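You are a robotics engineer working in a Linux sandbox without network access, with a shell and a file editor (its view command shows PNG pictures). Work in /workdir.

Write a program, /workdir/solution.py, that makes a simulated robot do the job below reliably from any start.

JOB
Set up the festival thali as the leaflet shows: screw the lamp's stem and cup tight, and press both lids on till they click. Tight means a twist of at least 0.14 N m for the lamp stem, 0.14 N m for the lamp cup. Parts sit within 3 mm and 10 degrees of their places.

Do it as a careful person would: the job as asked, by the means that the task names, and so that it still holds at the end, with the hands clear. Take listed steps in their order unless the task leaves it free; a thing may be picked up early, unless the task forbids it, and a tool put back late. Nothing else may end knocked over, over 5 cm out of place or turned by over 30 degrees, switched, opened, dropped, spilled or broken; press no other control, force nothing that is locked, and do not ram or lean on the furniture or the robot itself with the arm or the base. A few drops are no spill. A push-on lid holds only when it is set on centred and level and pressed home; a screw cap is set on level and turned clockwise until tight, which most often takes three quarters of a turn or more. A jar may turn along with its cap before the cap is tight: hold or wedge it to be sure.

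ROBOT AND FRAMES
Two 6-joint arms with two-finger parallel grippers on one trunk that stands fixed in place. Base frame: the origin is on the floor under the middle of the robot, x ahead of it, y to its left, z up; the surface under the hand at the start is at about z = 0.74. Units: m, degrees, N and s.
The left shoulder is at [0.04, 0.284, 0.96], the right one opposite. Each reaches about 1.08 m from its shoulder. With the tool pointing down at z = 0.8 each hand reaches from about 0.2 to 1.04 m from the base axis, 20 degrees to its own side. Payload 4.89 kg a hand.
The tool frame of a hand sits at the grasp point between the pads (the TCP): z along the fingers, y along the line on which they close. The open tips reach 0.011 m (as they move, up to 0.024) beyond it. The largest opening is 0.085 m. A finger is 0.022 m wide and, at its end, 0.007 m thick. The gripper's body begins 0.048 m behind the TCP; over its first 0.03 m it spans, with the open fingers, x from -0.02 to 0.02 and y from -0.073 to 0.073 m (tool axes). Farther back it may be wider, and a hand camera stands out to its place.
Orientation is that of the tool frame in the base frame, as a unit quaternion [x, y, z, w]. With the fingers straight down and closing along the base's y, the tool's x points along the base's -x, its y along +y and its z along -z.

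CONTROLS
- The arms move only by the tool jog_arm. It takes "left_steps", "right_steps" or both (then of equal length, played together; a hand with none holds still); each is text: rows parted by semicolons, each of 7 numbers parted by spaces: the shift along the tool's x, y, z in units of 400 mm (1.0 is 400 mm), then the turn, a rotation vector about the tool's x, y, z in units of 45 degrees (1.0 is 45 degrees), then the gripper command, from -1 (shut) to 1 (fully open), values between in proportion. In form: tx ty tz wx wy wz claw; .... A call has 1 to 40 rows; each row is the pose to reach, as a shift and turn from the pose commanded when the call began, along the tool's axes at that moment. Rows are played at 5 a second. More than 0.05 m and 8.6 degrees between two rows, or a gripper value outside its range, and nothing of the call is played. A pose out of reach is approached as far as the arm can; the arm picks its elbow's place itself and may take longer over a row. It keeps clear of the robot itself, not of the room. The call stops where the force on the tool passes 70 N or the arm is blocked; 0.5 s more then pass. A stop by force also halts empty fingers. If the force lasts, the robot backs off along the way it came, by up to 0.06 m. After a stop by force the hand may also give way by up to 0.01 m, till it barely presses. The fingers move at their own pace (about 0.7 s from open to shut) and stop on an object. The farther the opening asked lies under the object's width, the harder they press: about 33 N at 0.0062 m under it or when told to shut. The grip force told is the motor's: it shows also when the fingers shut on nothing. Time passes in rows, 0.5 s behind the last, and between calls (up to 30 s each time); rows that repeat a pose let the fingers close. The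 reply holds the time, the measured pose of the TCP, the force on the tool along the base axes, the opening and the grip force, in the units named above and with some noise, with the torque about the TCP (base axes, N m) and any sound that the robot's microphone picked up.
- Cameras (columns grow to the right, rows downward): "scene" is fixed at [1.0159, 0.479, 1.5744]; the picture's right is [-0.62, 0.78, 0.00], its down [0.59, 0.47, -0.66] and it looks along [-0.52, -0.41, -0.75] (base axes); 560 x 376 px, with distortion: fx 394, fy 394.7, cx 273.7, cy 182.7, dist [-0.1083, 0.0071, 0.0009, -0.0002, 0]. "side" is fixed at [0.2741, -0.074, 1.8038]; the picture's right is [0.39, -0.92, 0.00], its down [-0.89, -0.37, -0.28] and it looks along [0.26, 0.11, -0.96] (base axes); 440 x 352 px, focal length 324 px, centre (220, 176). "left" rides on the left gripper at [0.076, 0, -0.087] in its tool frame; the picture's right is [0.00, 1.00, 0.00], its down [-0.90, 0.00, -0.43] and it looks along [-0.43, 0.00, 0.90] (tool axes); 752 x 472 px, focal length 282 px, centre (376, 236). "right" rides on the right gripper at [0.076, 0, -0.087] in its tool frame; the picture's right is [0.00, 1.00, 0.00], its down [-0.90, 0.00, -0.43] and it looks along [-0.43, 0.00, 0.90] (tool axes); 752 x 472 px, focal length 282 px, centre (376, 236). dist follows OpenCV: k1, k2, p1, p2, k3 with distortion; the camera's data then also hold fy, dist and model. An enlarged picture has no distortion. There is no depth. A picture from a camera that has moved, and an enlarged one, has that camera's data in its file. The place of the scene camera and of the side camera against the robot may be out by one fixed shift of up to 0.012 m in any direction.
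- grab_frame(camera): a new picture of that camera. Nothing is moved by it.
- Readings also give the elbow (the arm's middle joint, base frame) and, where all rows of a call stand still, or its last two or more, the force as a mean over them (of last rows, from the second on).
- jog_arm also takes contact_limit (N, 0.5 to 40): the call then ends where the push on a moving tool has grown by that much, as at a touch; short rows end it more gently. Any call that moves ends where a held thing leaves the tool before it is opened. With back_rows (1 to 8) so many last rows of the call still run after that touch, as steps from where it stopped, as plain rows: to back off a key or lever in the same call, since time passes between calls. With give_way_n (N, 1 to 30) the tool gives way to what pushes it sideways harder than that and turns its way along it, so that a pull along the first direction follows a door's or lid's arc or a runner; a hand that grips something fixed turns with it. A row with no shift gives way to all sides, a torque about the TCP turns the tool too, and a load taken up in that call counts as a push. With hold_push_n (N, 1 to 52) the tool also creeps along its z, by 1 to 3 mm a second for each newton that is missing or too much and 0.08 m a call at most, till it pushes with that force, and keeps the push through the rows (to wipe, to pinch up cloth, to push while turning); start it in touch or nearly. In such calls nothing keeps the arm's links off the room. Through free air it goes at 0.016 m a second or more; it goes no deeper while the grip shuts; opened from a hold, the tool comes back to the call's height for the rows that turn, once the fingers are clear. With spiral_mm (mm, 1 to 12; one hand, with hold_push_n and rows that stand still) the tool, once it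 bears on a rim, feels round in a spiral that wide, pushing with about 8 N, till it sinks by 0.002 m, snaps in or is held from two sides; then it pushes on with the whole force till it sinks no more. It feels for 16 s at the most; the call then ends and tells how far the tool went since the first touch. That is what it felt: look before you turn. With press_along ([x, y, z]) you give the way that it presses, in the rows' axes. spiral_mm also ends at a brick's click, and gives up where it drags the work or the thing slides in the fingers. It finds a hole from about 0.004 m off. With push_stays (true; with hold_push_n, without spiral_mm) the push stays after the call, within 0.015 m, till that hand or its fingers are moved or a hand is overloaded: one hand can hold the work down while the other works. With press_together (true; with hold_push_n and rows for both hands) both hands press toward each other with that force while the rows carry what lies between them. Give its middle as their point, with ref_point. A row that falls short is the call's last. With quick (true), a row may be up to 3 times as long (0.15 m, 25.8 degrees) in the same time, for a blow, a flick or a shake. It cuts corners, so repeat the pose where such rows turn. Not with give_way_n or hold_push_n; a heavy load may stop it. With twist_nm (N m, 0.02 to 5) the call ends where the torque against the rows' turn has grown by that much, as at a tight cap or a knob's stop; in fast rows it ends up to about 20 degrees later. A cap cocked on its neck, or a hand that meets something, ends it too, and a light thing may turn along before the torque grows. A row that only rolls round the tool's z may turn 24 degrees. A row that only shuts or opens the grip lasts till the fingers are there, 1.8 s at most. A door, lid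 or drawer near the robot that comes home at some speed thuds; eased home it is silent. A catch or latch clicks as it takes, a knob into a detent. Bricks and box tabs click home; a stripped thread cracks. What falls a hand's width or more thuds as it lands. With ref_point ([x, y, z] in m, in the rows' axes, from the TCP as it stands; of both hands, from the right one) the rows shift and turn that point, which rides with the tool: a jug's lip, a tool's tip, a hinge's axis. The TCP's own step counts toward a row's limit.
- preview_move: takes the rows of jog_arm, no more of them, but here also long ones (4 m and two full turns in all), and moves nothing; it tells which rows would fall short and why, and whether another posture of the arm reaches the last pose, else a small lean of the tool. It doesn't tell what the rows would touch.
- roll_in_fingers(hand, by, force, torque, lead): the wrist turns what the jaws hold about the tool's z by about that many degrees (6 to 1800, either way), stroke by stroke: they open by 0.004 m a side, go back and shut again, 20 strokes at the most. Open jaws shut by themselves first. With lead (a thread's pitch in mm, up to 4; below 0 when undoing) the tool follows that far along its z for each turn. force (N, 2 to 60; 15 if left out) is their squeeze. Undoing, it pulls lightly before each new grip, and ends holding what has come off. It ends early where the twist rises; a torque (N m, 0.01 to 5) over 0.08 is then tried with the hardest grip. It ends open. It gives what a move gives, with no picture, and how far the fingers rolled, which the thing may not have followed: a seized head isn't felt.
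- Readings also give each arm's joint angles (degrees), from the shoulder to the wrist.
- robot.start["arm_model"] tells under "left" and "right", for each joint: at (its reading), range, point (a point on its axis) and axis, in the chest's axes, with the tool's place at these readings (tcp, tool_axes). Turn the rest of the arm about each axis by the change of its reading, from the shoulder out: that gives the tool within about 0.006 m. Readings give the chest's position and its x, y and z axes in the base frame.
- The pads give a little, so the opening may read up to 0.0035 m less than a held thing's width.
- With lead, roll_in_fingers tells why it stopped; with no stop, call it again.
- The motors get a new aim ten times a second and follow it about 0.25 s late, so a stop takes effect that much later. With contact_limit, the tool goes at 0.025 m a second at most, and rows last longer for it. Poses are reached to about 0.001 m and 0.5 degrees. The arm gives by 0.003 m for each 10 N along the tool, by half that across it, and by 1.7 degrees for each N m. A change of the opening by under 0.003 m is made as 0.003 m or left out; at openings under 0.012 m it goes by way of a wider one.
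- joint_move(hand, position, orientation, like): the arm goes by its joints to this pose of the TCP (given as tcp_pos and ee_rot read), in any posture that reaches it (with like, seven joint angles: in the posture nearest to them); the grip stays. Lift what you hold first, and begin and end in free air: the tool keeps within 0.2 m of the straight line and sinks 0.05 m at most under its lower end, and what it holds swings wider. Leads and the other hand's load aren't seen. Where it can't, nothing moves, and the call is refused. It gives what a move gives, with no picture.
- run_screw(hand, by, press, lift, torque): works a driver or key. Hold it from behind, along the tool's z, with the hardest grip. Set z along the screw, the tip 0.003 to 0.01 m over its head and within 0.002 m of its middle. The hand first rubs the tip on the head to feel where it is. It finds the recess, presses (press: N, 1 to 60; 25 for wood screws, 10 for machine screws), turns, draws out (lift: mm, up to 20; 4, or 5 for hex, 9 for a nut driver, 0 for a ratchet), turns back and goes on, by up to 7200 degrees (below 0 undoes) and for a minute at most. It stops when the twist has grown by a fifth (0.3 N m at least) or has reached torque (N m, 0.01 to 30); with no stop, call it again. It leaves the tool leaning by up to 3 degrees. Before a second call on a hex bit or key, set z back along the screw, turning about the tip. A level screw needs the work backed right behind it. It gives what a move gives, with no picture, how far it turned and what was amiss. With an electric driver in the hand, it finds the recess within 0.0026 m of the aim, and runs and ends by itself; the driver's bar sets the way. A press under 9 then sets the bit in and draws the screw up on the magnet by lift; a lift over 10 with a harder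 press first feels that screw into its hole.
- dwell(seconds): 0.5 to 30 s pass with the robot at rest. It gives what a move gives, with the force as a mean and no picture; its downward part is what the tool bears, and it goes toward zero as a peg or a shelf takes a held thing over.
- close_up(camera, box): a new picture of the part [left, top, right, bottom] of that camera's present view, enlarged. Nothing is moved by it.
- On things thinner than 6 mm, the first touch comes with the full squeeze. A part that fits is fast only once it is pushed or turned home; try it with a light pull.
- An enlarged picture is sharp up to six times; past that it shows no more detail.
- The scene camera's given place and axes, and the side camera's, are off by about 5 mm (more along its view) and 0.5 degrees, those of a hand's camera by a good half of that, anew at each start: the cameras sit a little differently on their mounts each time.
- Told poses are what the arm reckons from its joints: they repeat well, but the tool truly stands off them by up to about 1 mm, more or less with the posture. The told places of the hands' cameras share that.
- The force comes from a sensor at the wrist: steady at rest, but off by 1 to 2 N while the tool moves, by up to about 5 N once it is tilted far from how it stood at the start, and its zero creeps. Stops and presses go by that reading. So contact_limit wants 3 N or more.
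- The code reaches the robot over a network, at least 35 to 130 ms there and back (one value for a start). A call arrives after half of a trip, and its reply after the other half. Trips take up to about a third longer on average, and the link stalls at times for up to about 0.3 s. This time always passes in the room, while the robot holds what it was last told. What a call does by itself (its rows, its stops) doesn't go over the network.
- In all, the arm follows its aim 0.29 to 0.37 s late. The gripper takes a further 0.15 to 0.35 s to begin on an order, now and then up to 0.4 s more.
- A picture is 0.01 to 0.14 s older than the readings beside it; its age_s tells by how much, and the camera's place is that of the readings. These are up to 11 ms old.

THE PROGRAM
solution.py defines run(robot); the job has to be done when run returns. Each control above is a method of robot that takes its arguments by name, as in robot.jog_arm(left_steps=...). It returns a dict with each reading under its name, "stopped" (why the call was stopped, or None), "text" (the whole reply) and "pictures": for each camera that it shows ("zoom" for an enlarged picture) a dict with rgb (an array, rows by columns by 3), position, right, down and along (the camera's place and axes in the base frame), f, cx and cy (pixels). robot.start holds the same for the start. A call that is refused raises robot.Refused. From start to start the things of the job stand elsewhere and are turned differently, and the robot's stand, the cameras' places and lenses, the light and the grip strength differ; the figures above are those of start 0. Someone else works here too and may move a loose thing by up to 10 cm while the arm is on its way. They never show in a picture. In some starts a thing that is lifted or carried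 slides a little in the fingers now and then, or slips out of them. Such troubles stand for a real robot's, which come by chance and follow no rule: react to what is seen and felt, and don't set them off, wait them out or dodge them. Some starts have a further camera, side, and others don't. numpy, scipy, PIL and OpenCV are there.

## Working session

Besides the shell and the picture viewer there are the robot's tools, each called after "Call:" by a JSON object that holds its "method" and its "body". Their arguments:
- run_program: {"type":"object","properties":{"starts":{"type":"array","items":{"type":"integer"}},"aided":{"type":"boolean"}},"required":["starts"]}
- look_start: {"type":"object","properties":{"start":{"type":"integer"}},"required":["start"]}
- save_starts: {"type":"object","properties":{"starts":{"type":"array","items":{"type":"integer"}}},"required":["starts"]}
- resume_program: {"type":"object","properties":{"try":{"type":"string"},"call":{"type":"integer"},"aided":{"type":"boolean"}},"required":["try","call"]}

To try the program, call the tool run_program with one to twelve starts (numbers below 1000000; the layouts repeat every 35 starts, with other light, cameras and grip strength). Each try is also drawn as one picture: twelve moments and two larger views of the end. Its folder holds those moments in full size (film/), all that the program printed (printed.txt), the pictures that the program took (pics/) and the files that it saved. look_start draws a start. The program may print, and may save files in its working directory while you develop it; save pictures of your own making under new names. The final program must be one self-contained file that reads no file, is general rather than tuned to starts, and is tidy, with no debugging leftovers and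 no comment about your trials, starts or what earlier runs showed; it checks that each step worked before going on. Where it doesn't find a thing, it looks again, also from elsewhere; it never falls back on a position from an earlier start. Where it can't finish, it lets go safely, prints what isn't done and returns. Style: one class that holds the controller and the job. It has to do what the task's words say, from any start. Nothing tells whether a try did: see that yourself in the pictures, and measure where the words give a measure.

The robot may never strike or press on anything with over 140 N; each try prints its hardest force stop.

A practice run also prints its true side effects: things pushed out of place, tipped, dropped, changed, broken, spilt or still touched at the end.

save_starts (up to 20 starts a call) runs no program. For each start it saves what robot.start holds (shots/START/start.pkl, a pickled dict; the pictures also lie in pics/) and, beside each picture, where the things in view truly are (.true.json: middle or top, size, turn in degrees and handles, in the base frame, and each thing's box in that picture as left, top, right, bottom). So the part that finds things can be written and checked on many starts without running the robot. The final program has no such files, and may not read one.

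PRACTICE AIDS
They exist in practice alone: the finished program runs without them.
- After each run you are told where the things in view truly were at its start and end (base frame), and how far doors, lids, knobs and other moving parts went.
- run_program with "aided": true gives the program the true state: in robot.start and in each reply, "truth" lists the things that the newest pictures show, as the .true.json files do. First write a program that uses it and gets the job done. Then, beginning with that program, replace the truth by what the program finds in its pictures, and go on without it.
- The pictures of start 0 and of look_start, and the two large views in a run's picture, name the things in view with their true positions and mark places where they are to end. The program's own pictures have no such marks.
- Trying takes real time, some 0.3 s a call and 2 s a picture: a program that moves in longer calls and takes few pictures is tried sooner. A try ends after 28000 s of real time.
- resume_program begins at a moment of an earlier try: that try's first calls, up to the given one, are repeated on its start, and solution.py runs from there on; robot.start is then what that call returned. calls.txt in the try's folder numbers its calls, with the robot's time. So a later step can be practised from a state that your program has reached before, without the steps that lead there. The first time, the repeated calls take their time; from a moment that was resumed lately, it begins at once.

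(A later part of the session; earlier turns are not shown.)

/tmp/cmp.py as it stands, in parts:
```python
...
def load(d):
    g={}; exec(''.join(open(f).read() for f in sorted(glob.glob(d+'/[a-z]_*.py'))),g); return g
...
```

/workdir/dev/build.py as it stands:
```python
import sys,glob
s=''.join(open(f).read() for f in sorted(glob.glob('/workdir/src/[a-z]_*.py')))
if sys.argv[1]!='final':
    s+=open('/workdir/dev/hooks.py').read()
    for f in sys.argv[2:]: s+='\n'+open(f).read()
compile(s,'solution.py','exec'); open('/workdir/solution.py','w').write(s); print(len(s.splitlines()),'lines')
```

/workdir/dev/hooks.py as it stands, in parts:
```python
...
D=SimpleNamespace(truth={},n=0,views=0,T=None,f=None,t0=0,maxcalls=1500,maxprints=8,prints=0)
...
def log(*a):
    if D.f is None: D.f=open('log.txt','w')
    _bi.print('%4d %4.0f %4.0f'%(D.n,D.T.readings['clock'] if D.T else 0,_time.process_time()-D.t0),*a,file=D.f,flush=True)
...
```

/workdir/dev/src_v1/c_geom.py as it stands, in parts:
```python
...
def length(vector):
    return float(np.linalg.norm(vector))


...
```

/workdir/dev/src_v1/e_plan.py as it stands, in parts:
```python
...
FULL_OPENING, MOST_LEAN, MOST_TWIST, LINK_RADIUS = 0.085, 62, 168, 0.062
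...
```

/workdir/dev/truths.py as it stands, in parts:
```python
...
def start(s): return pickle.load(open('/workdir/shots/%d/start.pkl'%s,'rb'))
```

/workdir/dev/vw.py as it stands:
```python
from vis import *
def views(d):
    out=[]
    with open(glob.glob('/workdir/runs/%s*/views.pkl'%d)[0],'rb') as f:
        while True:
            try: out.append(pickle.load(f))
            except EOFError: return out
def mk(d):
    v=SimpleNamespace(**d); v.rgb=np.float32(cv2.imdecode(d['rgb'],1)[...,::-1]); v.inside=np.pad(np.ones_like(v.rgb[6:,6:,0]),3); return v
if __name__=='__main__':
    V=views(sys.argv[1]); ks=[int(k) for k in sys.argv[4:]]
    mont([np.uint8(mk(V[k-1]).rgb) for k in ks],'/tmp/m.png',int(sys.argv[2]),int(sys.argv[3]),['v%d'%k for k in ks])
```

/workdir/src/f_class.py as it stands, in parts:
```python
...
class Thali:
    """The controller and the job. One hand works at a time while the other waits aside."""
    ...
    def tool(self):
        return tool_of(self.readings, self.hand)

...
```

Call:
{"method": "resume_program", "body": {"try": "029_start139", "call": 336, "aided": true}}

```text
start 139: the program ran to its end; ended at 776 s after 61 calls; force stops 0; side effects: none; picture: runs/034_start139/film.png
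truly, at the start (base frame, m): tea light middle [0.559, -0.076, 0.757], turned -96.0 degrees; powder pot middle [0.401, -0.25, 0.761], turned -104.0 degrees; rice pot middle [0.68, 0.356, 0.765], turned 171.0 degrees; copper urn middle [0.657, -0.151, 0.778], turned 43.0 degrees; leaf crown middle [0.484, 0.581, 0.762], turned 34.0 degrees; model coconut middle [0.557, -0.211, 0.775], turned -87.0 degrees; hand bell middle [0.491, -0.343, 0.753], turned -47.0 degrees; sweet bowl middle [0.637, 0.571, 0.751], turned 179.0 degrees; laddoo sweet middle [0.478, -0.19, 0.767], turned -52.0 degrees; lamp stem middle [0.571, 0.299, 0.764], turned 1.0 degrees; lamp cup middle [0.731, 0.44, 0.758], turned 51.0 degrees; powder pot lid middle [0.405, 0.438, 0.759], turned -148.0 degrees; rice pot lid middle [0.641, -0.274, 0.762], turned 168.0 degrees; thali plate middle [0.585, 0.12, 0.757], turned -90.0 degrees; green project board middle [0.575, 0.12, 0.744], turned -90.0 degrees; thali leaflet middle [0.879, 0.068, 0.873], turned -97.0 degrees
truly, at the end (base frame, m): tea light middle [0.559, -0.076, 0.757], turned -96.0 degrees; powder pot middle [0.401, -0.25, 0.761], turned -104.0 degrees; rice pot middle [0.543, 0.046, 0.77], turned -143.0 degrees; copper urn middle [0.657, -0.151, 0.778], turned 43.0 degrees; leaf crown middle [0.484, 0.581, 0.762], turned 34.0 degrees; model coconut middle [0.557, -0.211, 0.775], turned -87.0 degrees; hand bell middle [0.491, -0.343, 0.753], turned -47.0 degrees; sweet bowl middle [0.628, 0.046, 0.765], turned 163.0 degrees; laddoo sweet middle [0.478, -0.19, 0.767], turned -52.0 degrees; lamp stem middle [0.499, 0.121, 0.784], turned -156.0 degrees; lamp cup middle [0.499, 0.121, 0.816], turned 51.0 degrees; powder pot lid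 middle [0.404, 0.438, 0.759], turned -148.0 degrees; rice pot lid middle [0.641, -0.274, 0.762], turned 168.0 degrees; thali plate middle [0.585, 0.121, 0.757], turned -90.0 degrees; green project board middle [0.575, 0.12, 0.744], turned -90.0 degrees; thali leaflet middle [0.879, 0.068, 0.873], turned -97.0 degrees
[424] ['powder pot', 'laddoo', 'rice lid', 'powder lid', 'bell', 'urn', 'tea light', 'crown', 'coconut']
```

```bash
cd /workdir && for r in 033 034; do echo == $r; grep -v -E "UNSURE|jog" runs/${r}_start139/log.txt | grep -E -v "(rec|fol) (stem|cup|bowl|bell|urn|crown|coco|tea|powder|lad|rice lid)" | cut -c1-150 | head -48; done
```

```text
== 033
 387  643    0 load rice pot 0.02458496415818808
 387  643    0 let_go_safely left
 389  644    0     fol rice pot v1 e0.67 p0.15 ev0.59 sure 6 [605.9 189.6 788.1] tilt 0 err [-1.1 -0.4 -0.9] true tilt 0
 389  644    0   held [ 0.1 -0.2 44. ] lean 0.5 bias -0.6
 389  644    0 set_aside left
 393  654    1     fol rice pot v2 e0.70 p1.09 ev1.09 sure 3 [654.  321.2 779.9] tilt 0 err [ 0.  -0.8 -1.1] true tilt 0
 393  654    1   held [-0.4 -0.  43.9] lean 0.5 bias -0.6
 394  655    1 put_down_here left
 399  664    1 install left rice pot
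 399  664    1 survey left left
 406  667    2 inspect left rice pot
 410  675    2     rec rice pot v10 e0.57 p1.33 ev1.03 sure 4 [654.  321.3 764.8] tilt 0 err [ 0.  -0.7 -0.2] true tilt 0
 410  675    2   grip lean 0 slope 0.00 w 39.6 open 58 twist 3 phi 0 rest None
 415  682    2 PRINT rice pot: it has moved
 415  682    2 let_go_safely left
 417  685    3 install left rice pot
 417  685    3 survey left left
 420  688    3     rec rice pot v13 e0.63 p0.96 ev1.12 sure 4 [630.8 412.4 765.2] tilt 0 err [-1.2  0.4  0.2] true tilt 0
 425  688    6 inspect left rice pot
 429  698    6     rec rice pot v20 e0.60 p0.87 ev0.92 sure 4 [631.6 411.7 764.7] tilt 0 err [-0.4 -0.3 -0.3] true tilt 0
 429  698    6   grip lean 0 slope 0.00 w 39.6 open 58 twist 13 phi 0 rest None
 434  706    6     fol rice pot v21 e0.73 p1.20 ev1.25 sure 3 [631.4 411.4 764.2] tilt 0 err [-0.6 -0.6 -0.8] true tilt 0
 439  713    6   closed 0.0392 35.9 for 39.6
 440  713    6     fol rice pot v22 e0.74 p1.25 ev1.22 sure 6 [631.6 412.3 763.6] tilt 0 err [-0.4 -0.7 -1.4] true tilt 0
 440  713    6   held [ 0.1  0.  33.6] lean 0.3 bias -0.9
 440  713    6 seat left
 448  738    7     fol rice pot v23 e0.67 p0.07 ev0.57 sure 3 [541.   46.6 788.3] tilt 0 err [-1.  -0.4 -0.7] true tilt 0
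 448  738    7   held [ 0.3 -0.2 33.1] lean 0.3 bias -0.9
 449  738    7     plate [584.1 118.9 753.2] yaw -0.24 tilt 0.00 s0.46
 453  746    7   lowered [-0.   0.2  0.4] True
 456  751    7 confirm left rice pot
 460  757    8     plate [583.9 119.1 753.9] yaw -0.18 tilt 0.00 s0.54
 460  757    8     fol rice pot v26 e0.63 p0.73 ev0.75 sure 6 [541.1  44.6 770. ] tilt 2 err [-0.9 -0.4 -0. ] true tilt 0
 460  757    8     rec rice pot v26 e0.58 p0.76 ev0.81 sure 4 [541.2  44.2 769.9] tilt 0 err [-0.8 -0.8 -0.1] true tilt 0
 460  757    8   SEATED rice pot [-0.5  0.3  0.1] tilt 2.3
 460  757    8 PRINT ['powder pot', 'laddoo', 'rice lid', 'powder lid', 'bell', 'urn', 'tea light', 'crown', 'coconut']
 460  757    8 END
== 034
 363  652    0 install left rice pot
 363  652    0 survey left left
 369  655    1 survey left right
 382  660    7 search_plate right rice pot
 386  676    8     plate [584.6 121.2 754.2] yaw 0.16 tilt 0.00 s0.63
 390  712   49     rec rice pot v20 e0.62 p0.24 ev0.54 sure 6 [620.7 227.9 774.7] tilt 7 err [-0.3 -0.1 -0.3] true tilt 7
 391  717   49 inspect left rice pot
 395  725   50     rec rice pot v22 e0.61 p0.79 ev0.76 sure 6 [620.7 227.5 774.4] tilt 7 err [-0.3 -0.5 -0.6] true tilt 7
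 395  725   50   grip lean 7 slope 0.00 w 39.6 open 58 twist 78 phi 0 rest None
 400  734   50     fol rice pot v23 e0.69 p0.42 ev0.82 sure 3 [620.5 227.7 774.5] tilt 7 err [-0.5 -0.3 -0.5] true tilt 7
 405  742   50   closed 0.0396 35.4 for 39.6
 406  742   50     fol rice pot v24 e0.62 p0.18 ev0.46 sure 6 [620.2 227.2 774. ] tilt 8 err [-0.8  0.2 -1. ] true tilt 8
 406  742   50   held [-1.2 -0.1 32.1] lean 1.5 bias -0.4
 407  742   50     plate [585.8 121.8 753.9] yaw 0.35 tilt 0.00 s0.39
 407  742   50 seat left
 412  756   51     fol rice pot v26 e0.68 p-0.02 ev0.59 sure 3 [543.5  46.3 788.8] tilt 0 err [-0.5 -0.7 -1.2] true tilt 1
 412  756   51   held [-0.9  0.1 32.3] lean 1.5 bias -0.4
 413  756   51     plate [584.5 120.1 753.2] yaw -0.15 tilt 0.00 s0.48
 417  764   51   lowered [ 0.1 -0.1  0.4] True
 420  769   51 confirm left rice pot
 424  776   52     plate [584.3 119.9 753.8] yaw -0.19 tilt 0.00 s0.54
 424  776   52     fol rice pot v29 e0.63 p0.54 ev0.73 sure 3 [541.7  45.7 770.3] tilt 0 err [-1.3 -0.3  0.3] true tilt 0
 424  776   53     rec rice pot v29 e0.60 p0.51 ev0.77 sure 4 [541.7  45.7 770.1] tilt 0 err [-1.3 -0.3  0.1] true tilt 0
 424  776   53   SEATED rice pot [-0.2  0.6  0.4] tilt 0.0
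 424  776   53 PRINT ['powder pot', 'laddoo', 'rice lid', 'powder lid', 'bell', 'urn', 'tea light', 'crown', 'coconut']
 424  776   53 END
```

```bash
cd /workdir; cat > dev/drops.py <<'EOF'
D.maxprints=45; D.maxcalls=2600; D.dropped=set(); D.inseat=False; D.rng=None
_seat=Thali.seat
def _seat2(s):
    D.inseat=True
    try: return _seat(s)
    finally: D.inseat=False
Thali.seat=_seat2
_jog=Thali.jog
def _jog2(s,rows,**o):
    if D.rng is None: D.rng=np.random.default_rng(int(abs(s.robot.start['right_tcp_pos'][0])*1e4+s.robot.start['pictures']['scene']['f']*10))
    r=_jog(s,rows,**o)
    if s.load and D.inseat and o.get('contact_limit',0)>=5 and s.load.name not in D.dropped:
        p=(s.tool()@s.load.pose)[:3,3]
        if length((p-s.plate[:3,3])[:2])<0.135 and D.rng.random()<0.5:
            D.dropped.add(s.load.name); log('INJECT',s.load.name,(p-s.plate[:3,3])*1e3)
            claw=2*min(1,(s.load.width+0.004)/FULL_OPENING)-1
            s.robot.jog_arm(**{s.hand+'_steps':'; '.join(['0 0 0 0 0 0 %f'%claw]*3)})
            _jog(s,[np.zeros(6)]*3)
    return r
Thali.jog=_jog2
EOF
python3 dev/build.py dev dev/drops.py
```

```text
2044 lines
```

Call:
{"method": "run_program", "body": {"starts": [36,42,50,56,63,67], "aided": true}}

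```text
start 36: the program ran to its end; ended at 4000 s after 2272 calls; force stops 0; side effects: none; picture: runs/035_start36/film.png
truly, at the start (base frame, m): tea light middle [0.344, -0.167, 0.748], turned -53.0 degrees; powder pot middle [0.56, -0.386, 0.765], turned -46.0 degrees; rice pot middle [0.704, 0.245, 0.76], turned -150.0 degrees; copper urn middle [0.654, -0.241, 0.778], turned 77.0 degrees; leaf crown middle [0.442, 0.242, 0.771], turned -91.0 degrees; model coconut middle [0.529, -0.489, 0.766], turned 17.0 degrees; hand bell middle [0.494, -0.215, 0.787], turned 46.0 degrees; sweet bowl middle [0.553, 0.376, 0.759], turned 105.0 degrees; laddoo sweet middle [0.683, -0.391, 0.767], turned 159.0 degrees; lamp stem middle [0.53, 0.245, 0.764], turned 13.0 degrees; lamp cup middle [0.391, 0.395, 0.75], turned -114.0 degrees; powder pot lid middle [0.679, 0.315, 0.762], turned 87.0 degrees; rice pot lid middle [0.465, -0.384, 0.762], turned -61.0 degrees; thali plate middle [0.535, -0.03, 0.757], turned -90.0 degrees; green project board middle [0.525, -0.03, 0.744], turned -90.0 degrees; thali leaflet middle [0.852, -0.098, 0.873], turned -86.0 degrees
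truly, at the end (base frame, m): tea light middle [0.344, -0.167, 0.748], turned -53.0 degrees; powder pot middle [0.494, 0.047, 0.77], turned -126.0 degrees; rice pot middle [0.493, -0.103, 0.77], turned 99.0 degrees; copper urn middle [0.654, -0.241, 0.778], turned 77.0 degrees; leaf crown middle [0.442, 0.242, 0.771], turned -91.0 degrees; model coconut middle [0.529, -0.489, 0.766], turned 17.0 degrees; hand bell middle [0.494, -0.215, 0.787], turned 46.0 degrees; sweet bowl middle [0.579, -0.103, 0.765], turned -15.0 degrees; laddoo sweet middle [0.578, -0.103, 0.777], turned 50.0 degrees; lamp stem middle [0.45, -0.028, 0.784], turned 100.0 degrees; lamp cup middle [0.45, -0.028, 0.816], turned 132.0 degrees; powder pot lid middle [0.679, 0.315, 0.762], turned 87.0 degrees; rice pot lid middle [0.493, -0.102, 0.794], turned -48.0 degrees
[119] stem: it slipped out of the fingers
[162] stem: the fingers met something
[176] stem: the fingers met something
[189] stem: the fingers met something
[207] stem: the fingers met something
[379] cup: it is not where it was
[430] cup: it is not where it was
[447] cup: it is not where it was
[464] cup: it is not where it was
[611] cup: it is not where it was
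[765] cup: it is not where it was
[928] bowl: it slipped out of the fingers
[1004] rice pot: it slipped out of the fingers
[1075] powder pot: it slipped out of the fingers
[1085] powder pot: it is not where it was
[1218] laddoo: it slipped out of the fingers
[1241] laddoo: the jaws do not feel it
[1262] laddoo: the jaws do not feel it
[1284] laddoo: the jaws do not feel it
[1304] laddoo: the jaws do not feel it
[1324] laddoo: the jaws do not feel it
[1343] laddoo: the jaws do not feel it
[1410] rice lid: it slipped out of the fingers
[1418] rice pot: it is not seen at its place
[1548] rice pot: it is not found
[1689] rice pot: it is not found
[1826] rice pot: it is not found
[1978] rice pot: it is not found
[2118] rice pot: it is not found
[2271] rice pot: it is not found
[2271] Giving up: 8 attempts failed
[2272] Not done: rice pot, rice lid, powder lid, bell, urn, tea light, crown, coconut.

start 42: the program ran to its end; ended at 1597 s after 798 calls; force stops 0; side effects: none; picture: runs/035_start42/film.png
truly, at the start (base frame, m): tea light middle [0.649, -0.186, 0.757], turned -24.0 degrees; powder pot middle [0.565, -0.185, 0.765], turned -99.0 degrees; rice pot middle [0.445, 0.344, 0.76], turned 166.0 degrees; copper urn middle [0.77, -0.215, 0.778], turned -45.0 degrees; leaf crown middle [0.602, 0.508, 0.762], turned 20.0 degrees; model coconut middle [0.658, -0.272, 0.775], turned -54.0 degrees; hand bell middle [0.685, -0.344, 0.787], turned 19.0 degrees; sweet bowl middle [0.757, 0.327, 0.76], turned 172.0 degrees; laddoo sweet middle [0.77, -0.433, 0.758], turned 150.0 degrees; lamp stem middle [0.462, 0.434, 0.758], turned 152.0 degrees; lamp cup middle [0.529, 0.289, 0.758], turned -105.0 degrees; powder pot lid middle [0.447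, 0.096, 0.758], turned -117.0 degrees; rice pot lid middle [0.453, -0.222, 0.759], turned -165.0 degrees; thali plate middle [0.635, 0.02, 0.757], turned -90.0 degrees; green project board middle [0.625, 0.02, 0.744], turned -90.0 degrees
truly, at the end (base frame, m): tea light middle [0.649, -0.186, 0.757], turned -24.0 degrees; powder pot middle [0.588, 0.099, 0.77], turned -62.0 degrees; rice pot middle [0.582, -0.05, 0.77], turned -164.0 degrees; copper urn middle [0.77, -0.215, 0.778], turned -45.0 degrees; leaf crown middle [0.602, 0.508, 0.762], turned 20.0 degrees; model coconut middle [0.658, -0.272, 0.775], turned -54.0 degrees; hand bell middle [0.685, -0.344, 0.787], turned 19.0 degrees; sweet bowl middle [0.669, -0.053, 0.765], turned 131.0 degrees; laddoo sweet middle [0.67, -0.051, 0.777], turned -175.0 degrees; lamp stem middle [0.543, 0.026, 0.784], turned -5.0 degrees; lamp cup middle [0.543, 0.026, 0.816], turned -62.0 degrees; powder pot lid middle [0.446, 0.096, 0.758], turned -117.0 degrees; rice pot lid middle [0.452, -0.222, 0.759], turned -165.0 degrees
[84] stem: it slipped out of the fingers
[221] cup: it slipped out of the fingers
[260] cup: it is not where it was
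[372] bowl: it slipped out of the fingers
[433] rice pot: it slipped out of the fingers
[478] rice pot: the plate is not where it was
[552] powder pot: it slipped out of the fingers
[668] laddoo: it slipped out of the fingers
[690] laddoo: the jaws do not feel it
[709] laddoo: the jaws do not feel it
[731] laddoo: the jaws do not feel it
[747] laddoo: the fingers met something
[764] laddoo: the fingers met something
[780] laddoo: the fingers met something
[795] laddoo: the fingers met something
[797] Giving up: 8 attempts failed
[798] Not done: laddoo, rice lid, powder lid, bell, urn, tea light, crown, coconut.

start 50: the program ran to its end; ended at 2194 s after 1127 calls; force stops 0; side effects: none; picture: runs/035_start50/film.png
truly, at the start (base frame, m): tea light middle [0.812, -0.329, 0.757], turned 79.0 degrees; powder pot middle [0.695, -0.234, 0.765], turned -69.0 degrees; rice pot middle [0.786, 0.294, 0.765], turned 2.0 degrees; copper urn middle [0.67, -0.161, 0.778], turned -174.0 degrees; leaf crown middle [0.868, 0.421, 0.771], turned 49.0 degrees; model coconut middle [0.552, -0.043, 0.766], turned 23.0 degrees; hand bell middle [0.61, -0.295, 0.787], turned -135.0 degrees; sweet bowl middle [0.714, 0.475, 0.759], turned 153.0 degrees; laddoo sweet middle [0.726, -0.328, 0.767], turned 52.0 degrees; lamp stem middle [0.869, 0.336, 0.764], turned 17.0 degrees; lamp cup middle [0.577, 0.301, 0.758], turned 140.0 degrees; powder pot lid middle [0.568, 0.441, 0.762], turned -23.0 degrees; rice pot lid middle [0.566, -0.216, 0.762], turned -178.0 degrees; thali plate middle [0.735, 0.07, 0.757], turned -90.0 degrees; green project board middle [0.725, 0.07, 0.744], turned -90.0 degrees
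truly, at the end (base frame, m): tea light middle [0.647, 0.07, 0.826], turned 109.0 degrees; powder pot middle [0.69, 0.145, 0.77], turned -126.0 degrees; rice pot middle [0.689, -0.005, 0.77], turned -21.0 degrees; copper urn middle [0.819, 0.069, 0.783], turned 114.0 degrees; leaf crown middle [0.818, 0.121, 0.774], turned 30.0 degrees; model coconut middle [0.552, -0.043, 0.766], turned 23.0 degrees; hand bell middle [0.776, 0.144, 0.792], turned 173.0 degrees; sweet bowl middle [0.775, -0.005, 0.765], turned 128.0 degrees; laddoo sweet middle [0.775, -0.005, 0.777], turned 71.0 degrees; lamp stem middle [0.646, 0.07, 0.784], turned 134.0 degrees; lamp cup middle [0.646, 0.07, 0.816], turned 117.0 degrees; powder pot lid middle [0.69, 0.145, 0.793], turned -32.0 degrees; rice pot lid middle [0.689, -0.005, 0.793], turned -150.0 degrees
[195] cup: it slipped out of the fingers
[310] bowl: it slipped out of the fingers
[411] powder pot: it slipped out of the fingers
[694] bell: it slipped out of the fingers
[721] bell: it has moved
[813] urn: it slipped out of the fingers
[880] tea light: it slipped out of the fingers
[961] crown: it slipped out of the fingers
[994] crown: the fingers met something
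[1008] crown: the fingers met something
[1021] crown: the fingers met something
[1059] crown: the fingers met something
[1096] crown: the fingers met something
[1110] crown: the fingers met something
[1124] crown: the fingers met something
[1126] Giving up: 8 attempts failed
[1127] Not done: crown, coconut.

start 56: the program ran to its end; ended at 2159 s after 1185 calls; force stops 0; side effects: none; picture: runs/035_start56/film.png
truly, at the start (base frame, m): tea light middle [0.52, -0.074, 0.757], turned 26.0 degrees; powder pot middle [0.673, -0.23, 0.765], turned -67.0 degrees; rice pot middle [0.793, 0.31, 0.765], turned -45.0 degrees; copper urn middle [0.747, -0.264, 0.778], turned 164.0 degrees; leaf crown middle [0.7, 0.376, 0.771], turned 150.0 degrees; model coconut middle [0.825, -0.134, 0.775], turned -99.0 degrees; hand bell middle [0.748, -0.12, 0.787], turned -133.0 degrees; sweet bowl middle [0.75, 0.492, 0.76], turned 58.0 degrees; laddoo sweet middle [0.584, -0.349, 0.758], turned -6.0 degrees; lamp stem middle [0.586, 0.394, 0.764], turned -113.0 degrees; lamp cup middle [0.718, 0.601, 0.75], turned 68.0 degrees; powder pot lid middle [0.825, 0.469, 0.762], turned -96.0 degrees; rice pot lid middle [0.651, -0.144, 0.762], turned -160.0 degrees; thali plate middle [0.685, 0.12, 0.757], turned -90.0 degrees; green project board middle [0.675, 0.12, 0.744], turned -90.0 degrees
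truly, at the end (base frame, m): tea light middle [0.52, -0.074, 0.757], turned 26.0 degrees; powder pot middle [0.727, 0.045, 0.782], turned -66.0 degrees; rice pot middle [0.64, 0.045, 0.77], turned -90.0 degrees; copper urn middle [0.747, -0.264, 0.778], turned 164.0 degrees; leaf crown middle [0.701, 0.376, 0.771], turned 150.0 degrees; model coconut middle [0.825, -0.134, 0.775], turned -99.0 degrees; hand bell middle [0.748, -0.12, 0.787], turned -133.0 degrees; sweet bowl middle [0.724, 0.043, 0.765], turned 49.0 degrees; laddoo sweet middle [0.584, -0.349, 0.758], turned -6.0 degrees; lamp stem middle [0.596, 0.119, 0.784], turned -18.0 degrees; lamp cup middle [0.596, 0.119, 0.816], turned -69.0 degrees; powder pot lid middle [0.825, 0.469, 0.762], turned -96.0 degrees; rice pot lid middle [0.651, -0.144, 0.762], turned -160.0 degrees
[120] stem: it slipped out of the fingers
[230] cup: it slipped out of the fingers
[381] rice pot: it slipped out of the fingers
[468] powder pot: it slipped out of the fingers
[476] bowl: it is not seen at its place
[583] bowl: it is not found
[685] bowl: it is not found
[807] bowl: it is not found
[935] bowl: it is not found
[1060] bowl: it is not found
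[1184] bowl: it is not found
[1184] Giving up: 8 attempts failed
[1185] Not done: bowl, powder pot, laddoo, rice lid, powder lid, bell, urn, tea light, crown, coconut.

start 63: the program ran to its end; ended at 3396 s after 1977 calls; force stops 0; side effects: none; picture: runs/035_start63/film.png
truly, at the start (base frame, m): tea light middle [0.395, -0.11, 0.748], turned -117.0 degrees; powder pot middle [0.676, -0.391, 0.756], turned 99.0 degrees; rice pot middle [0.679, 0.283, 0.765], turned -41.0 degrees; copper urn middle [0.813, -0.196, 0.769], turned -85.0 degrees; leaf crown middle [0.758, 0.403, 0.761], turned -67.0 degrees; model coconut middle [0.686, -0.275, 0.775], turned -176.0 degrees; hand bell middle [0.391, -0.188, 0.782], turned -90.0 degrees; sweet bowl middle [0.409, 0.421, 0.759], turned -83.0 degrees; laddoo sweet middle [0.452, -0.257, 0.767], turned 163.0 degrees; lamp stem middle [0.596, 0.31, 0.764], turned 72.0 degrees; lamp cup middle [0.404, 0.264, 0.754], turned -167.0 degrees; powder pot lid middle [0.654, 0.408, 0.762], turned 146.0 degrees; rice pot lid middle [0.609, -0.387, 0.753], turned 1.0 degrees; thali plate middle [0.585, 0.07, 0.757], turned -90.0 degrees; thali leaflet middle [0.882, 0.096, 0.873], turned -94.0 degrees; green project board middle [0.575, 0.07, 0.744], turned -90.0 degrees
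truly, at the end (base frame, m): tea light middle [0.499, 0.071, 0.826], turned -82.0 degrees; powder pot middle [0.542, 0.144, 0.77], turned 145.0 degrees; rice pot middle [0.542, -0.004, 0.77], turned -9.0 degrees; copper urn middle [0.671, 0.071, 0.783], turned -125.0 degrees; leaf crown middle [0.758, 0.403, 0.761], turned -67.0 degrees; model coconut middle [0.686, -0.275, 0.775], turned -176.0 degrees; hand bell middle [0.629, 0.145, 0.792], turned -58.0 degrees; sweet bowl middle [0.628, -0.004, 0.765], turned -25.0 degrees; laddoo sweet middle [0.629, -0.004, 0.777], turned -118.0 degrees; lamp stem middle [0.499, 0.07, 0.784], turned 109.0 degrees; lamp cup middle [0.499, 0.07, 0.816], turned -120.0 degrees; powder pot lid middle [0.542, 0.144, 0.793], turned 122.0 degrees; rice pot lid middle [0.542, -0.004, 0.793], turned 133.0 degrees
[120] stem: it slipped out of the fingers
[242] cup: it slipped out of the fingers
[374] bowl: it slipped out of the fingers
[434] rice pot: it slipped out of the fingers
[505] powder pot: it slipped out of the fingers
[654] powder pot: it is not found
[781] powder pot: it is not found
[919] powder pot: it is not found
[1006] laddoo: it slipped out of the fingers
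[1028] laddoo: the jaws do not feel it
[1072] laddoo: it does not go in
[1153] rice lid: it slipped out of the fingers
[1344] tea light: it slipped out of the fingers
[1352] cup: it is not seen at its place
[1360] stem: it is not seen at its place
[1473] stem: it is not found
[1602] stem: it is not found
[1726] stem: it is not found
[1855] stem: it is not found
[1976] stem: it is not found
[1976] Giving up: 8 attempts failed
[1977] Not done: stem, cup, tea light, crown, coconut.

start 67: the program ran to its end; ended at 2559 s after 1334 calls; force stops 0; side effects: none; picture: runs/035_start67/film.png
truly, at the start (base frame, m): tea light middle [0.654, -0.415, 0.748], turned 111.0 degrees; powder pot middle [0.57, -0.191, 0.765], turned -32.0 degrees; rice pot middle [0.831, 0.265, 0.765], turned 78.0 degrees; copper urn middle [0.725, -0.122, 0.778], turned -30.0 degrees; leaf crown middle [0.767, 0.443, 0.771], turned 124.0 degrees; model coconut middle [0.787, -0.263, 0.775], turned 9.0 degrees; hand bell middle [0.489, -0.226, 0.782], turned 44.0 degrees; sweet bowl middle [0.625, 0.264, 0.76], turned -67.0 degrees; laddoo sweet middle [0.595, -0.273, 0.767], turned 19.0 degrees; lamp stem middle [0.795, 0.352, 0.764], turned 98.0 degrees; lamp cup middle [0.507, 0.397, 0.755], turned -47.0 degrees; powder pot lid middle [0.516, 0.273, 0.762], turned -117.0 degrees; rice pot lid middle [0.68, -0.319, 0.762], turned 56.0 degrees; thali plate middle [0.685, 0.07, 0.757], turned -90.0 degrees; green project board middle [0.675, 0.07, 0.744], turned -90.0 degrees
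truly, at the end (base frame, m): tea light middle [0.654, -0.415, 0.748], turned 111.0 degrees; powder pot middle [0.641, 0.144, 0.77], turned 5.0 degrees; rice pot middle [0.642, -0.006, 0.77], turned 62.0 degrees; copper urn middle [0.725, -0.122, 0.778], turned -30.0 degrees; leaf crown middle [0.767, 0.443, 0.771], turned 124.0 degrees; model coconut middle [0.787, -0.263, 0.775], turned 9.0 degrees; hand bell middle [0.489, -0.226, 0.782], turned 44.0 degrees; sweet bowl middle [0.728, -0.004, 0.765], turned -93.0 degrees; laddoo sweet middle [0.73, -0.005, 0.777], turned 45.0 degrees; lamp stem middle [0.599, 0.069, 0.784], turned -60.0 degrees; lamp cup middle [0.599, 0.069, 0.816], turned 6.0 degrees; powder pot lid middle [0.516, 0.273, 0.762], turned -117.0 degrees; rice pot lid middle [0.642, -0.005, 0.794], turned 79.0 degrees
[117] stem: it slipped out of the fingers
[250] cup: it slipped out of the fingers
[353] bowl: it slipped out of the fingers
[418] rice pot: it slipped out of the fingers
[578] rice lid: it slipped out of the fingers
[586] rice pot: it is not home
[696] rice pot: it is not found
[813] rice pot: it is not found
[944] rice pot: it is not found
[1071] rice pot: it is not found
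[1196] rice pot: it is not found
[1333] rice pot: it is not found
[1333] Giving up: 8 attempts failed
[1334] Not done: rice pot, rice lid, powder lid, bell, urn, tea light, crown, coconut.
```

```bash
cd /workdir
for s in 36 42 50 56 63 67; do echo == $s; grep -E "INJECT|SEATED" runs/035_start$s/log.txt | awk '{$2="";$3="";print}' | sed 's/SEATED/S/; s/\[[^]]*\] tilt.*//' | tr '\n' ';'; echo; done; cat dev/crop.py; cat dev/lg
```

```text
== 36
116   INJECT stem [-92.9 12.6 23.6];323   S stem ;890   S cup ;925   INJECT bowl [ 43. -73.8 18.6];980   S bowl ;1001   INJECT rice pot [ 69.6 113. 23.5];1051   S rice pot ;1072   INJECT powder pot [ 26. -90. 44.8];1192   S powder pot ;1215   INJECT laddoo [ 43.2 -74. 44.1];1385   S laddoo ;1407   INJECT rice lid [-43.6 -74. 47.3];
== 42
197   S stem ;218   INJECT cup [-97.1 24.1 82.2];344   S cup ;369   INJECT bowl [ 42.3 -74.8 19.3];408   S bowl ;430   INJECT rice pot [ -4.7 130.9 23.3];530   S rice pot ;549   INJECT powder pot [ 12.9 -117.7 44.1];640   S powder pot ;665   INJECT laddoo [ 40.3 -75.6 38.1];
== 50
174   S stem ;192   INJECT cup [-108.9 47.5 73.8];283   S cup ;307   INJECT bowl [19.6 8.5 17.9];350   S bowl ;385   S rice pot ;408   INJECT powder pot [ 35. -53.1 46.1];517   S powder pot ;553   S laddoo ;588   S rice lid ;627   S powder lid ;691   INJECT bell [-71.1 -95.2 73.6];787   S bell ;810   INJECT urn [ 97.9 -41.5 35.4];853   S urn ;877   INJECT tea light [-85.6 -0.3 85.2];888   S cup ;936   S tea light ;958   INJECT crown [94. 25.6 79.3];969   S laddoo ;
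== 56
117   INJECT stem [-98.3 26.5 20.5];204   S stem ;227   INJECT cup [-103.9 36.6 82.9];318   S cup ;359   S bowl ;378   INJECT rice pot [50.7 89.5 20.7];443   S rice pot ;465   INJECT powder pot [ 32. -85.4 45.5];
== 63
117   INJECT stem [-85.4 0.5 23.5];199   S stem ;239   INJECT cup [-102.7 36.1 81.9];324   S cup ;371   INJECT bowl [87.6 36.2 20.2];412   S bowl ;431   INJECT rice pot [37.5 96. 20.6];475   S rice pot ;502   INJECT powder pot [-49.6 87.7 21.2];978   S powder pot ;1003   INJECT laddoo [ 23.6 -113.9 44.6];1128   S laddoo ;1150   INJECT rice lid [ -45.3 -118.1 54.1];1161   S powder pot ;1201   S rice lid ;1240   S powder lid ;1282   S bell ;1319   S urn ;1341   INJECT tea light [-85.1 0.2 84.9];
== 67
114   INJECT stem [-92.4 12.9 23.2];202   S stem ;247   INJECT cup [-116.8 61.6 65.1];331   S cup ;350   INJECT bowl [-13.7 73.1 14.6];393   S bowl ;415   INJECT rice pot [-43. -74.4 19. ];473   S rice pot ;505   INJECT powder pot [-65.4 112.8 21.3];521   S powder pot ;555   S laddoo ;575   INJECT rice lid [-42.6 -74.5 46.8];
from vw import *
import os
# crop.py RUN:view:part ... -> crops round the part's true place
ims=[];lab=[];cache={}
for a in sys.argv[2:]:
    r,k,n=a.replace('@',' ').split(':'); V=cache.setdefault(r,None) or views(r); cache[r]=V
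    d=V[int(k)-1]; v=mk(d); t=d['truth'][TN[n]]
    f=focus(v,np.array(t['centre']),float(os.environ.get('R',.06)),float(os.environ.get('R',.06))/120); ims.append(np.uint8(np.clip(f.rgb,0,255))); lab.append(a)
mont(ims,'/tmp/m.png',int(sys.argv[1]),None,lab)
#!/bin/bash
# lg RUN from to [all]
f=$(ls -d /workdir/runs/$1*/log.txt | head -1)
if [ -z "$4" ]; then x=" rec .*UNSURE\|torque\|twist_nm\|survey\|let_go_safely\|  closed"; else x="zzzz"; fi
awk -v a=$2 -v b=$3 '$1>=a && $1<=b' $f | grep -v "$x" | sed "s/stopped in row [0-9]* ([a-z]* hand): //g; s/the force on the tool changed by.*/TOUCH/; s/'contact_limit'/cl/; s/  */ /g; s/ true tilt/ tt/" | sed -E 's/^ ?([0-9]+) [0-9]+ [0-9]+/\1/' | cut -c1-170
```

```bash
cd /workdir && f(){ awk -v a=$2 -v b=$3 '$1>=a && $1<=b' runs/035_start$1/log.txt | grep -E "(rec|fol) $4 |PRINT|inspect|search|grip" | awk '{ if ($0 ~ /UNSURE/) { match($0,/ev-?[0-9.]+/); v=substr($0,RSTART+2,RLENGTH-2)+0; if (v>-0.15) print } else print }' | cut -c1-150; }; f 36 330 800 cup | head -60; echo; f 63 505 960 "powder pot" | head -40
```

```text
 335  610  151     rec cup v119 e0.34 p0.29 ev-0.09 UNSURE 6 [ 338.3 -176.2  765.5] tilt 100 err [ -52.7 -571.2   15.5] true tilt 0
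 340  610  156     rec cup v124 e0.31 p1.46 ev0.00 UNSURE 6 [ 491.4 -208.4  772.2] tilt 76 err [ 100.4 -603.4   22.2] true tilt 0
 348  610  159 search_plate right cup
 352  628  162     rec cup v134 e0.27 p0.93 ev-0.09 UNSURE 6 [418.2 -71.7 781.6] tilt 74 err [  27.2 -466.7   31.6] true tilt 0
 352  628  163     rec cup v134 e0.22 p1.08 ev-0.13 UNSURE 6 [421.5 -82.2 782. ] tilt 76 err [  30.5 -477.2   32. ] true tilt 0
 352  628  163     rec cup v134 e0.28 p0.70 ev-0.14 UNSURE 6 [413.9 -47.8 781. ] tilt 68 err [  22.9 -442.8   31. ] true tilt 0
 352  628  165     rec cup v134 e0.24 p1.06 ev-0.10 UNSURE 6 [428.8 -97.3 782.3] tilt 77 err [  37.8 -492.3   32.3] true tilt 0
 352  628  166     rec cup v134 e0.33 p1.08 ev0.04 UNSURE 6 [446.4 -32.7 779.6] tilt 113 err [  55.4 -427.7   29.6] true tilt 0
 352  628  166     rec cup v134 e0.25 p1.03 ev-0.14 UNSURE 6 [452.2 -25.9 779.4] tilt 118 err [  61.2 -420.9   29.4] true tilt 0
 352  628  169     rec cup v134 e0.29 p0.79 ev-0.11 UNSURE 6 [456.1 -37.  779.5] tilt 106 err [  65.1 -432.    29.5] true tilt 0
 352  628  182     rec cup v134 e0.24 p0.98 ev-0.11 UNSURE 6 [568.9  81.4 774.8] tilt 46 err [ 177.9 -313.6   24.8] true tilt 0
 352  628  184     rec cup v134 e0.23 p0.98 ev-0.13 UNSURE 6 [573.8  80.  775.3] tilt 46 err [ 182.8 -315.    25.3] true tilt 0
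 352  628  187     rec cup v134 e0.23 p1.37 ev-0.02 UNSURE 6 [643.7  14.2 776.5] tilt 51 err [ 252.7 -380.8   26.5] true tilt 0
 352  628  187     rec cup v134 e0.25 p1.36 ev0.00 UNSURE 6 [638.2  26.1 776.4] tilt 51 err [ 247.2 -368.9   26.4] true tilt 0
 352  628  188     rec cup v134 e0.25 p1.30 ev-0.03 UNSURE 6 [623.7  46.4 775.5] tilt 48 err [ 232.7 -348.6   25.5] true tilt 0
 352  628  188     rec cup v134 e0.22 p1.06 ev-0.13 UNSURE 6 [595.5  69.3 775. ] tilt 46 err [ 204.5 -325.7   25. ] true tilt 0
 352  628  190     rec cup v134 e0.23 p1.38 ev-0.01 UNSURE 6 [643.7  14.2 776.5] tilt 51 err [ 252.7 -380.8   26.5] true tilt 0
 352  628  190     rec cup v134 e0.22 p1.37 ev-0.03 UNSURE 6 [645.8   9.9 776.6] tilt 51 err [ 254.8 -385.1   26.6] true tilt 0
 352  628  190     rec cup v134 e0.22 p1.33 ev-0.05 UNSURE 6 [632.7  36.5 776.9] tilt 51 err [ 241.7 -358.5   26.9] true tilt 0
 356  664  193     rec cup v136 e0.28 p0.95 ev-0.07 UNSURE 6 [634.7  46.7 781.6] tilt 110 err [ 243.7 -348.3   31.6] true tilt 0
 360  671  193     rec cup v138 e0.35 p1.29 ev0.20 UNSURE 6 [664.5  -1.1 784.1] tilt 104 err [ 273.5 -396.1   34.1] true tilt 0
 361  671  196     rec cup v139 e0.28 p0.59 ev-0.12 UNSURE 6 [638.4  73.6 782.8] tilt 75 err [ 247.4 -321.4   32.8] true tilt 0
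 366  681  198     rec cup v142 e0.53 p0.82 ev0.35 sure 6 [ 508.8 -182.2  778.9] tilt 55 err [ 117.8 -577.2   28.9] true tilt 0
 367  681  201     rec cup v143 e0.53 p0.69 ev0.34 sure 6 [ 527.8 -184.1  778.3] tilt 54 err [ 136.8 -579.1   28.3] true tilt 0
 374  681  204     rec cup v150 e0.53 p0.76 ev0.37 sure 6 [ 526.2 -184.3  778.7] tilt 54 err [ 135.2 -579.3   28.7] true tilt 0
 375  681  206 inspect right cup
 379  696  207 PRINT cup: it is not where it was
 390  700  212     rec cup v163 e0.36 p1.46 ev0.11 UNSURE 6 [ 491.7 -209.2  772.3] tilt 79 err [ 100.7 -604.2   22.3] true tilt 0
 399  716  219     rec cup v170 e0.90 p0.38 ev1.35 sure 4 [390.3 394.9 749.9] tilt 0 err [-0.7 -0.1 -0.1] true tilt 0
 400  716  223     rec cup v171 e0.37 p0.82 ev0.08 UNSURE 6 [655.5  15.1 781. ] tilt 62 err [ 264.5 -379.9   31. ] true tilt 0
 403  716  225 search_plate left cup
 407  730  229     rec cup v176 e0.31 p0.89 ev-0.04 UNSURE 6 [416.7   6.9 782. ] tilt 73 err [  25.7 -388.1   32. ] true tilt 0
 407  730  230     rec cup v176 e0.34 p0.99 ev0.04 UNSURE 6 [421.5  21.7 782.2] tilt 75 err [  30.5 -373.3   32.2] true tilt 0
 407  730  230     rec cup v176 e0.27 p0.84 ev-0.11 UNSURE 6 [435.2  46.8 782.7] tilt 79 err [  44.2 -348.2   32.7] true tilt 0
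 407  730  232     rec cup v176 e0.34 p1.25 ev0.07 UNSURE 6 [454.  -30.4 780. ] tilt 111 err [  63.  -425.4   30. ] true tilt 0
 407  730  232     rec cup v176 e0.27 p1.09 ev-0.07 UNSURE 6 [453.7 -28.6 780.3] tilt 114 err [  62.7 -423.6   30.3] true tilt 0
 407  730  233     rec cup v176 e0.25 p0.90 ev-0.14 UNSURE 6 [433.5  44.3 782.6] tilt 78 err [  42.5 -350.7   32.6] true tilt 0
 407  730  233     rec cup v176 e0.25 p0.84 ev-0.14 UNSURE 6 [433.6  44.4 782.7] tilt 78 err [  42.6 -350.6   32.7] true tilt 0
 407  730  236     rec cup v176 e0.23 p1.17 ev-0.10 UNSURE 6 [455.1 -28.2 780.3] tilt 106 err [  64.1 -423.2   30.3] true tilt 0
 407  730  237     rec cup v176 e0.23 p1.44 ev-0.06 UNSURE 6 [ 494.8 -210.8  772.3] tilt 79 err [ 103.8 -605.8   22.3] true tilt 0
 407  730  251     rec cup v176 e0.21 p1.30 ev-0.09 UNSURE 6 [ 607.9 -120.7  775.4] tilt 46 err [ 216.9 -515.7   25.4] true tilt 0
 407  730  251     rec cup v176 e0.22 p1.23 ev-0.09 UNSURE 6 [ 596.9 -128.3  775.3] tilt 46 err [ 205.9 -523.3   25.3] true tilt 0
 407  730  253     rec cup v176 e0.20 p1.25 ev-0.13 UNSURE 6 [ 604.1 -123.4  775.3] tilt 46 err [ 213.1 -518.4   25.3] true tilt 0
 407  730  254     rec cup v176 e0.24 p1.33 ev-0.02 UNSURE 6 [ 622.8 -106.8  775.7] tilt 48 err [ 231.8 -501.8   25.7] true tilt 0
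 407  730  254     rec cup v176 e0.25 p1.30 ev-0.02 UNSURE 6 [ 622.7 -106.8  775.6] tilt 47 err [ 231.7 -501.8   25.6] true tilt 0
 407  730  255     rec cup v176 e0.21 p1.42 ev-0.05 UNSURE 6 [644.9 -71.3 776.8] tilt 51 err [ 253.9 -466.3   26.8] true tilt 0
 407  730  257     rec cup v176 e0.18 p1.40 ev-0.10 UNSURE 6 [634.3 -93.6 777.1] tilt 52 err [ 243.3 -488.6   27.1] true tilt 0
 407  730  257     rec cup v176 e0.22 p1.42 ev-0.01 UNSURE 6 [638.7 -84.7 776.7] tilt 51 err [ 247.7 -479.7   26.7] true tilt 0
 407  730  258     rec cup v176 e0.21 p1.43 ev-0.04 UNSURE 6 [643.6 -74.6 776.7] tilt 51 err [ 252.6 -469.6   26.7] true tilt 0
 415  773  262     rec cup v180 e0.52 p0.87 ev0.37 sure 6 [ 508.2 -181.3  779.3] tilt 55 err [ 117.2 -576.3   29.3] true tilt 0
 416  773  265     rec cup v181 e0.54 p0.82 ev0.38 sure 6 [ 509.7 -182.1  778.8] tilt 55 err [ 118.7 -577.1   28.8] true tilt 0
 423  773  267     rec cup v188 e0.53 p0.76 ev0.35 sure 6 [ 527.1 -184.2  778.7] tilt 54 err [ 136.1 -579.2   28.7] true tilt 0
 426  773  270 inspect right cup
 430  789  271 PRINT cup: it is not where it was
 433  793  272     rec cup v195 e0.53 p0.83 ev0.37 sure 6 [ 510.9 -182.3  778.9] tilt 55 err [ 119.9 -577.3   28.9] true tilt 0
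 434  793  274     rec cup v196 e0.55 p0.77 ev0.40 sure 6 [ 514.  -182.8  778.8] tilt 55 err [ 123.  -577.8   28.8] true tilt 0
 435  793  277     rec cup v197 e0.49 p0.58 ev0.23 UNSURE 6 [ 542.2 -184.   778.8] tilt 54 err [ 151.2 -579.    28.8] true tilt 0
 440  793  280     rec cup v202 e0.52 p0.74 ev0.34 sure 6 [ 524.6 -184.   778.8] tilt 54 err [ 133.6 -579.    28.8] true tilt 0
 443  793  282 inspect right cup
 447  812  283 PRINT cup: it is not where it was

 505  919   94 PRINT powder pot: it slipped out of the fingers
 534  942  101 search_plate right powder pot
 538  954  104     rec powder pot v153 e0.17 p1.38 ev-0.05 UNSURE 6 [489.9  20.5 775. ] tilt 88 err [ -47.1 -138.5   -1. ] true tilt 0
 538  954  105     rec powder pot v153 e0.20 p1.45 ev0.04 UNSURE 6 [484.5  23.1 776.7] tilt 81 err [ -52.5 -135.9    0.7] true tilt 0
 538  954  105     rec powder pot v153 e0.27 p0.88 ev-0.08 UNSURE 6 [483.9  44.9 776.9] tilt 109 err [ -53.1 -114.1    0.9] true tilt 0
 538  954  106     rec powder pot v153 e0.28 p1.09 ev-0.06 UNSURE 6 [480.3  94.4 775.5] tilt 93 err [-56.7 -64.6  -0.5] true tilt 0
 538  954  111     rec powder pot v153 e0.59 p-0.48 ev0.31 UNSURE 4 [541.9  -4.4 771. ] tilt 0 err [   4.9 -163.4   -5. ] true tilt 0
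 538  954  112     rec powder pot v153 e0.58 p-0.54 ev0.28 UNSURE 4 [541.9  -4.5 770.9] tilt 0 err [   4.9 -163.5   -5.1] true tilt 0
 538  954  114     rec powder pot v153 e0.37 p0.27 ev0.04 UNSURE 4 [537.8 161.7 770.9] tilt 0 err [ 0.8  2.7 -5.1] true tilt 0
 538  954  114     rec powder pot v153 e0.37 p0.22 ev0.04 UNSURE 4 [537.8 161.7 770.9] tilt 0 err [ 0.8  2.7 -5.1] true tilt 0
 538  954  116     rec powder pot v153 e0.57 p-0.51 ev0.25 UNSURE 4 [541.9  -4.4 770.9] tilt 0 err [   4.9 -163.4   -5.1] true tilt 0
 538  954  118     rec powder pot v153 e0.31 p0.31 ev-0.07 UNSURE 4 [536.9 164.2 771.1] tilt 0 err [-0.1  5.2 -4.9] true tilt 0
 538  954  119     rec powder pot v153 e0.34 p0.53 ev-0.06 UNSURE 6 [536.9 163.8 775.3] tilt 16 err [-0.1  4.8 -0.7] true tilt 0
 538  954  123     rec powder pot v153 e0.14 p1.32 ev-0.09 UNSURE 6 [580.2 152.  776.6] tilt 114 err [43.2 -7.   0.6] true tilt 0
 538  954  123     rec powder pot v153 e0.14 p1.61 ev0.11 UNSURE 6 [583.2 152.7 777. ] tilt 122 err [46.2 -6.3  1. ] true tilt 0
 538  954  128     rec powder pot v153 e0.30 p1.02 ev0.14 UNSURE 6 [618.8 141.7 776.5] tilt 109 err [ 81.8 -17.3   0.5] true tilt 0
 538  954  128     rec powder pot v153 e0.27 p1.09 ev0.13 UNSURE 6 [622.7 142.3 776.4] tilt 106 err [ 85.7 -16.7   0.4] true tilt 0
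 538  954  131     rec powder pot v153 e0.27 p0.92 ev0.06 UNSURE 6 [665.   71.2 776.9] tilt 115 err [128.  -87.8   0.9] true tilt 0
 538  954  131     rec powder pot v153 e0.14 p1.38 ev-0.01 UNSURE 6 [658.3 112.8 775. ] tilt 87 err [121.3 -46.2  -1. ] true tilt 0
 538  954  132     rec powder pot v153 e0.21 p1.16 ev0.05 UNSURE 6 [630.2 136.2 777. ] tilt 118 err [ 93.2 -22.8   1. ] true tilt 0
 538  954  132     rec powder pot v153 e0.29 p1.02 ev0.14 UNSURE 6 [622.5 142.2 776.3] tilt 107 err [ 85.5 -16.8   0.3] true tilt 0
 538  954  134     rec powder pot v153 e0.22 p0.82 ev-0.09 UNSURE 6 [670.8  64.9 777. ] tilt 116 err [133.8 -94.1   1. ] true tilt 0
 538  954  134     rec powder pot v153 e0.26 p0.96 ev0.06 UNSURE 6 [670.4  69.4 776.6] tilt 111 err [133.4 -89.6   0.6] true tilt 0
 538  954  135     rec powder pot v153 e0.15 p1.39 ev0.03 UNSURE 6 [660.6 107.9 775.5] tilt 93 err [123.6 -51.1  -0.5] true tilt 0
 538  954  135     rec powder pot v153 e0.13 p1.45 ev0.01 UNSURE 6 [660.5 107.2 776.6] tilt 105 err [123.5 -51.8   0.6] true tilt 0
 538  954  136     rec powder pot v153 e0.19 p1.14 ev-0.11 UNSURE 6 [650.2 134.5 779.8] tilt 53 err [113.2 -24.5   3.8] true tilt 0
 538  954  138     rec powder pot v153 e0.17 p1.39 ev-0.06 UNSURE 6 [668.3 106.8 779.6] tilt 59 err [131.3 -52.2   3.6] true tilt 0
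 538  954  140     rec powder pot v153 e0.32 p0.25 ev-0.08 UNSURE 4 [536.8 164.3 771. ] tilt 0 err [-0.2  5.3 -5. ] true tilt 0
 547  996  142     rec powder pot v158 e0.21 p1.49 ev0.04 UNSURE 6 [585.3 -67.4 783. ] tilt 115 err [  48.3 -226.4    7. ] true tilt 0
 625 1084  157 search_plate right powder pot
 629 1094  161     rec powder pot v214 e0.20 p1.11 ev-0.07 UNSURE 6 [494.4  22.9 776.1] tilt 112 err [ -42.6 -136.1    0.1] true tilt 0
 629 1094  165     rec powder pot v214 e0.14 p1.43 ev-0.05 UNSURE 6 [500.4  26.2 776.4] tilt 112 err [ -36.6 -132.8    0.4] true tilt 0
 629 1094  165     rec powder pot v214 e0.13 p1.39 ev-0.08 UNSURE 6 [500.8  26.1 776.3] tilt 113 err [ -36.2 -132.9    0.3] true tilt 0
 629 1094  166     rec powder pot v214 e0.18 p1.09 ev-0.13 UNSURE 6 [489.3  45.  776.3] tilt 118 err [ -47.7 -114.     0.3] true tilt 0
 629 1094  169     rec powder pot v214 e0.58 p-0.69 ev0.21 UNSURE 4 [542.1  -4.3 770.3] tilt 0 err [   5.1 -163.3   -5.7] true tilt 0
 629 1094  169     rec powder pot v214 e0.59 p-0.69 ev0.22 UNSURE 4 [542.1  -4.3 770.3] tilt 0 err [   5.1 -163.3   -5.7] true tilt 0
 629 1094  172     rec powder pot v214 e0.38 p0.39 ev0.09 UNSURE 4 [536.9 162.3 772.8] tilt 0 err [-0.1  3.3 -3.2] true tilt 0
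 629 1094  172     rec powder pot v214 e0.33 p0.28 ev-0.07 UNSURE 4 [536.8 163.5 771.8] tilt 0 err [-0.2  4.5 -4.2] true tilt 0
 629 1094  174     rec powder pot v214 e0.58 p-0.69 ev0.20 UNSURE 4 [542.1  -4.3 770.3] tilt 0 err [   5.1 -163.3   -5.7] true tilt 0
 629 1094  174     rec powder pot v214 e0.48 p-0.44 ev0.15 UNSURE 4 [541.9  -4.5 769.8] tilt 0 err [   4.9 -163.5   -6.2] true tilt 0
```

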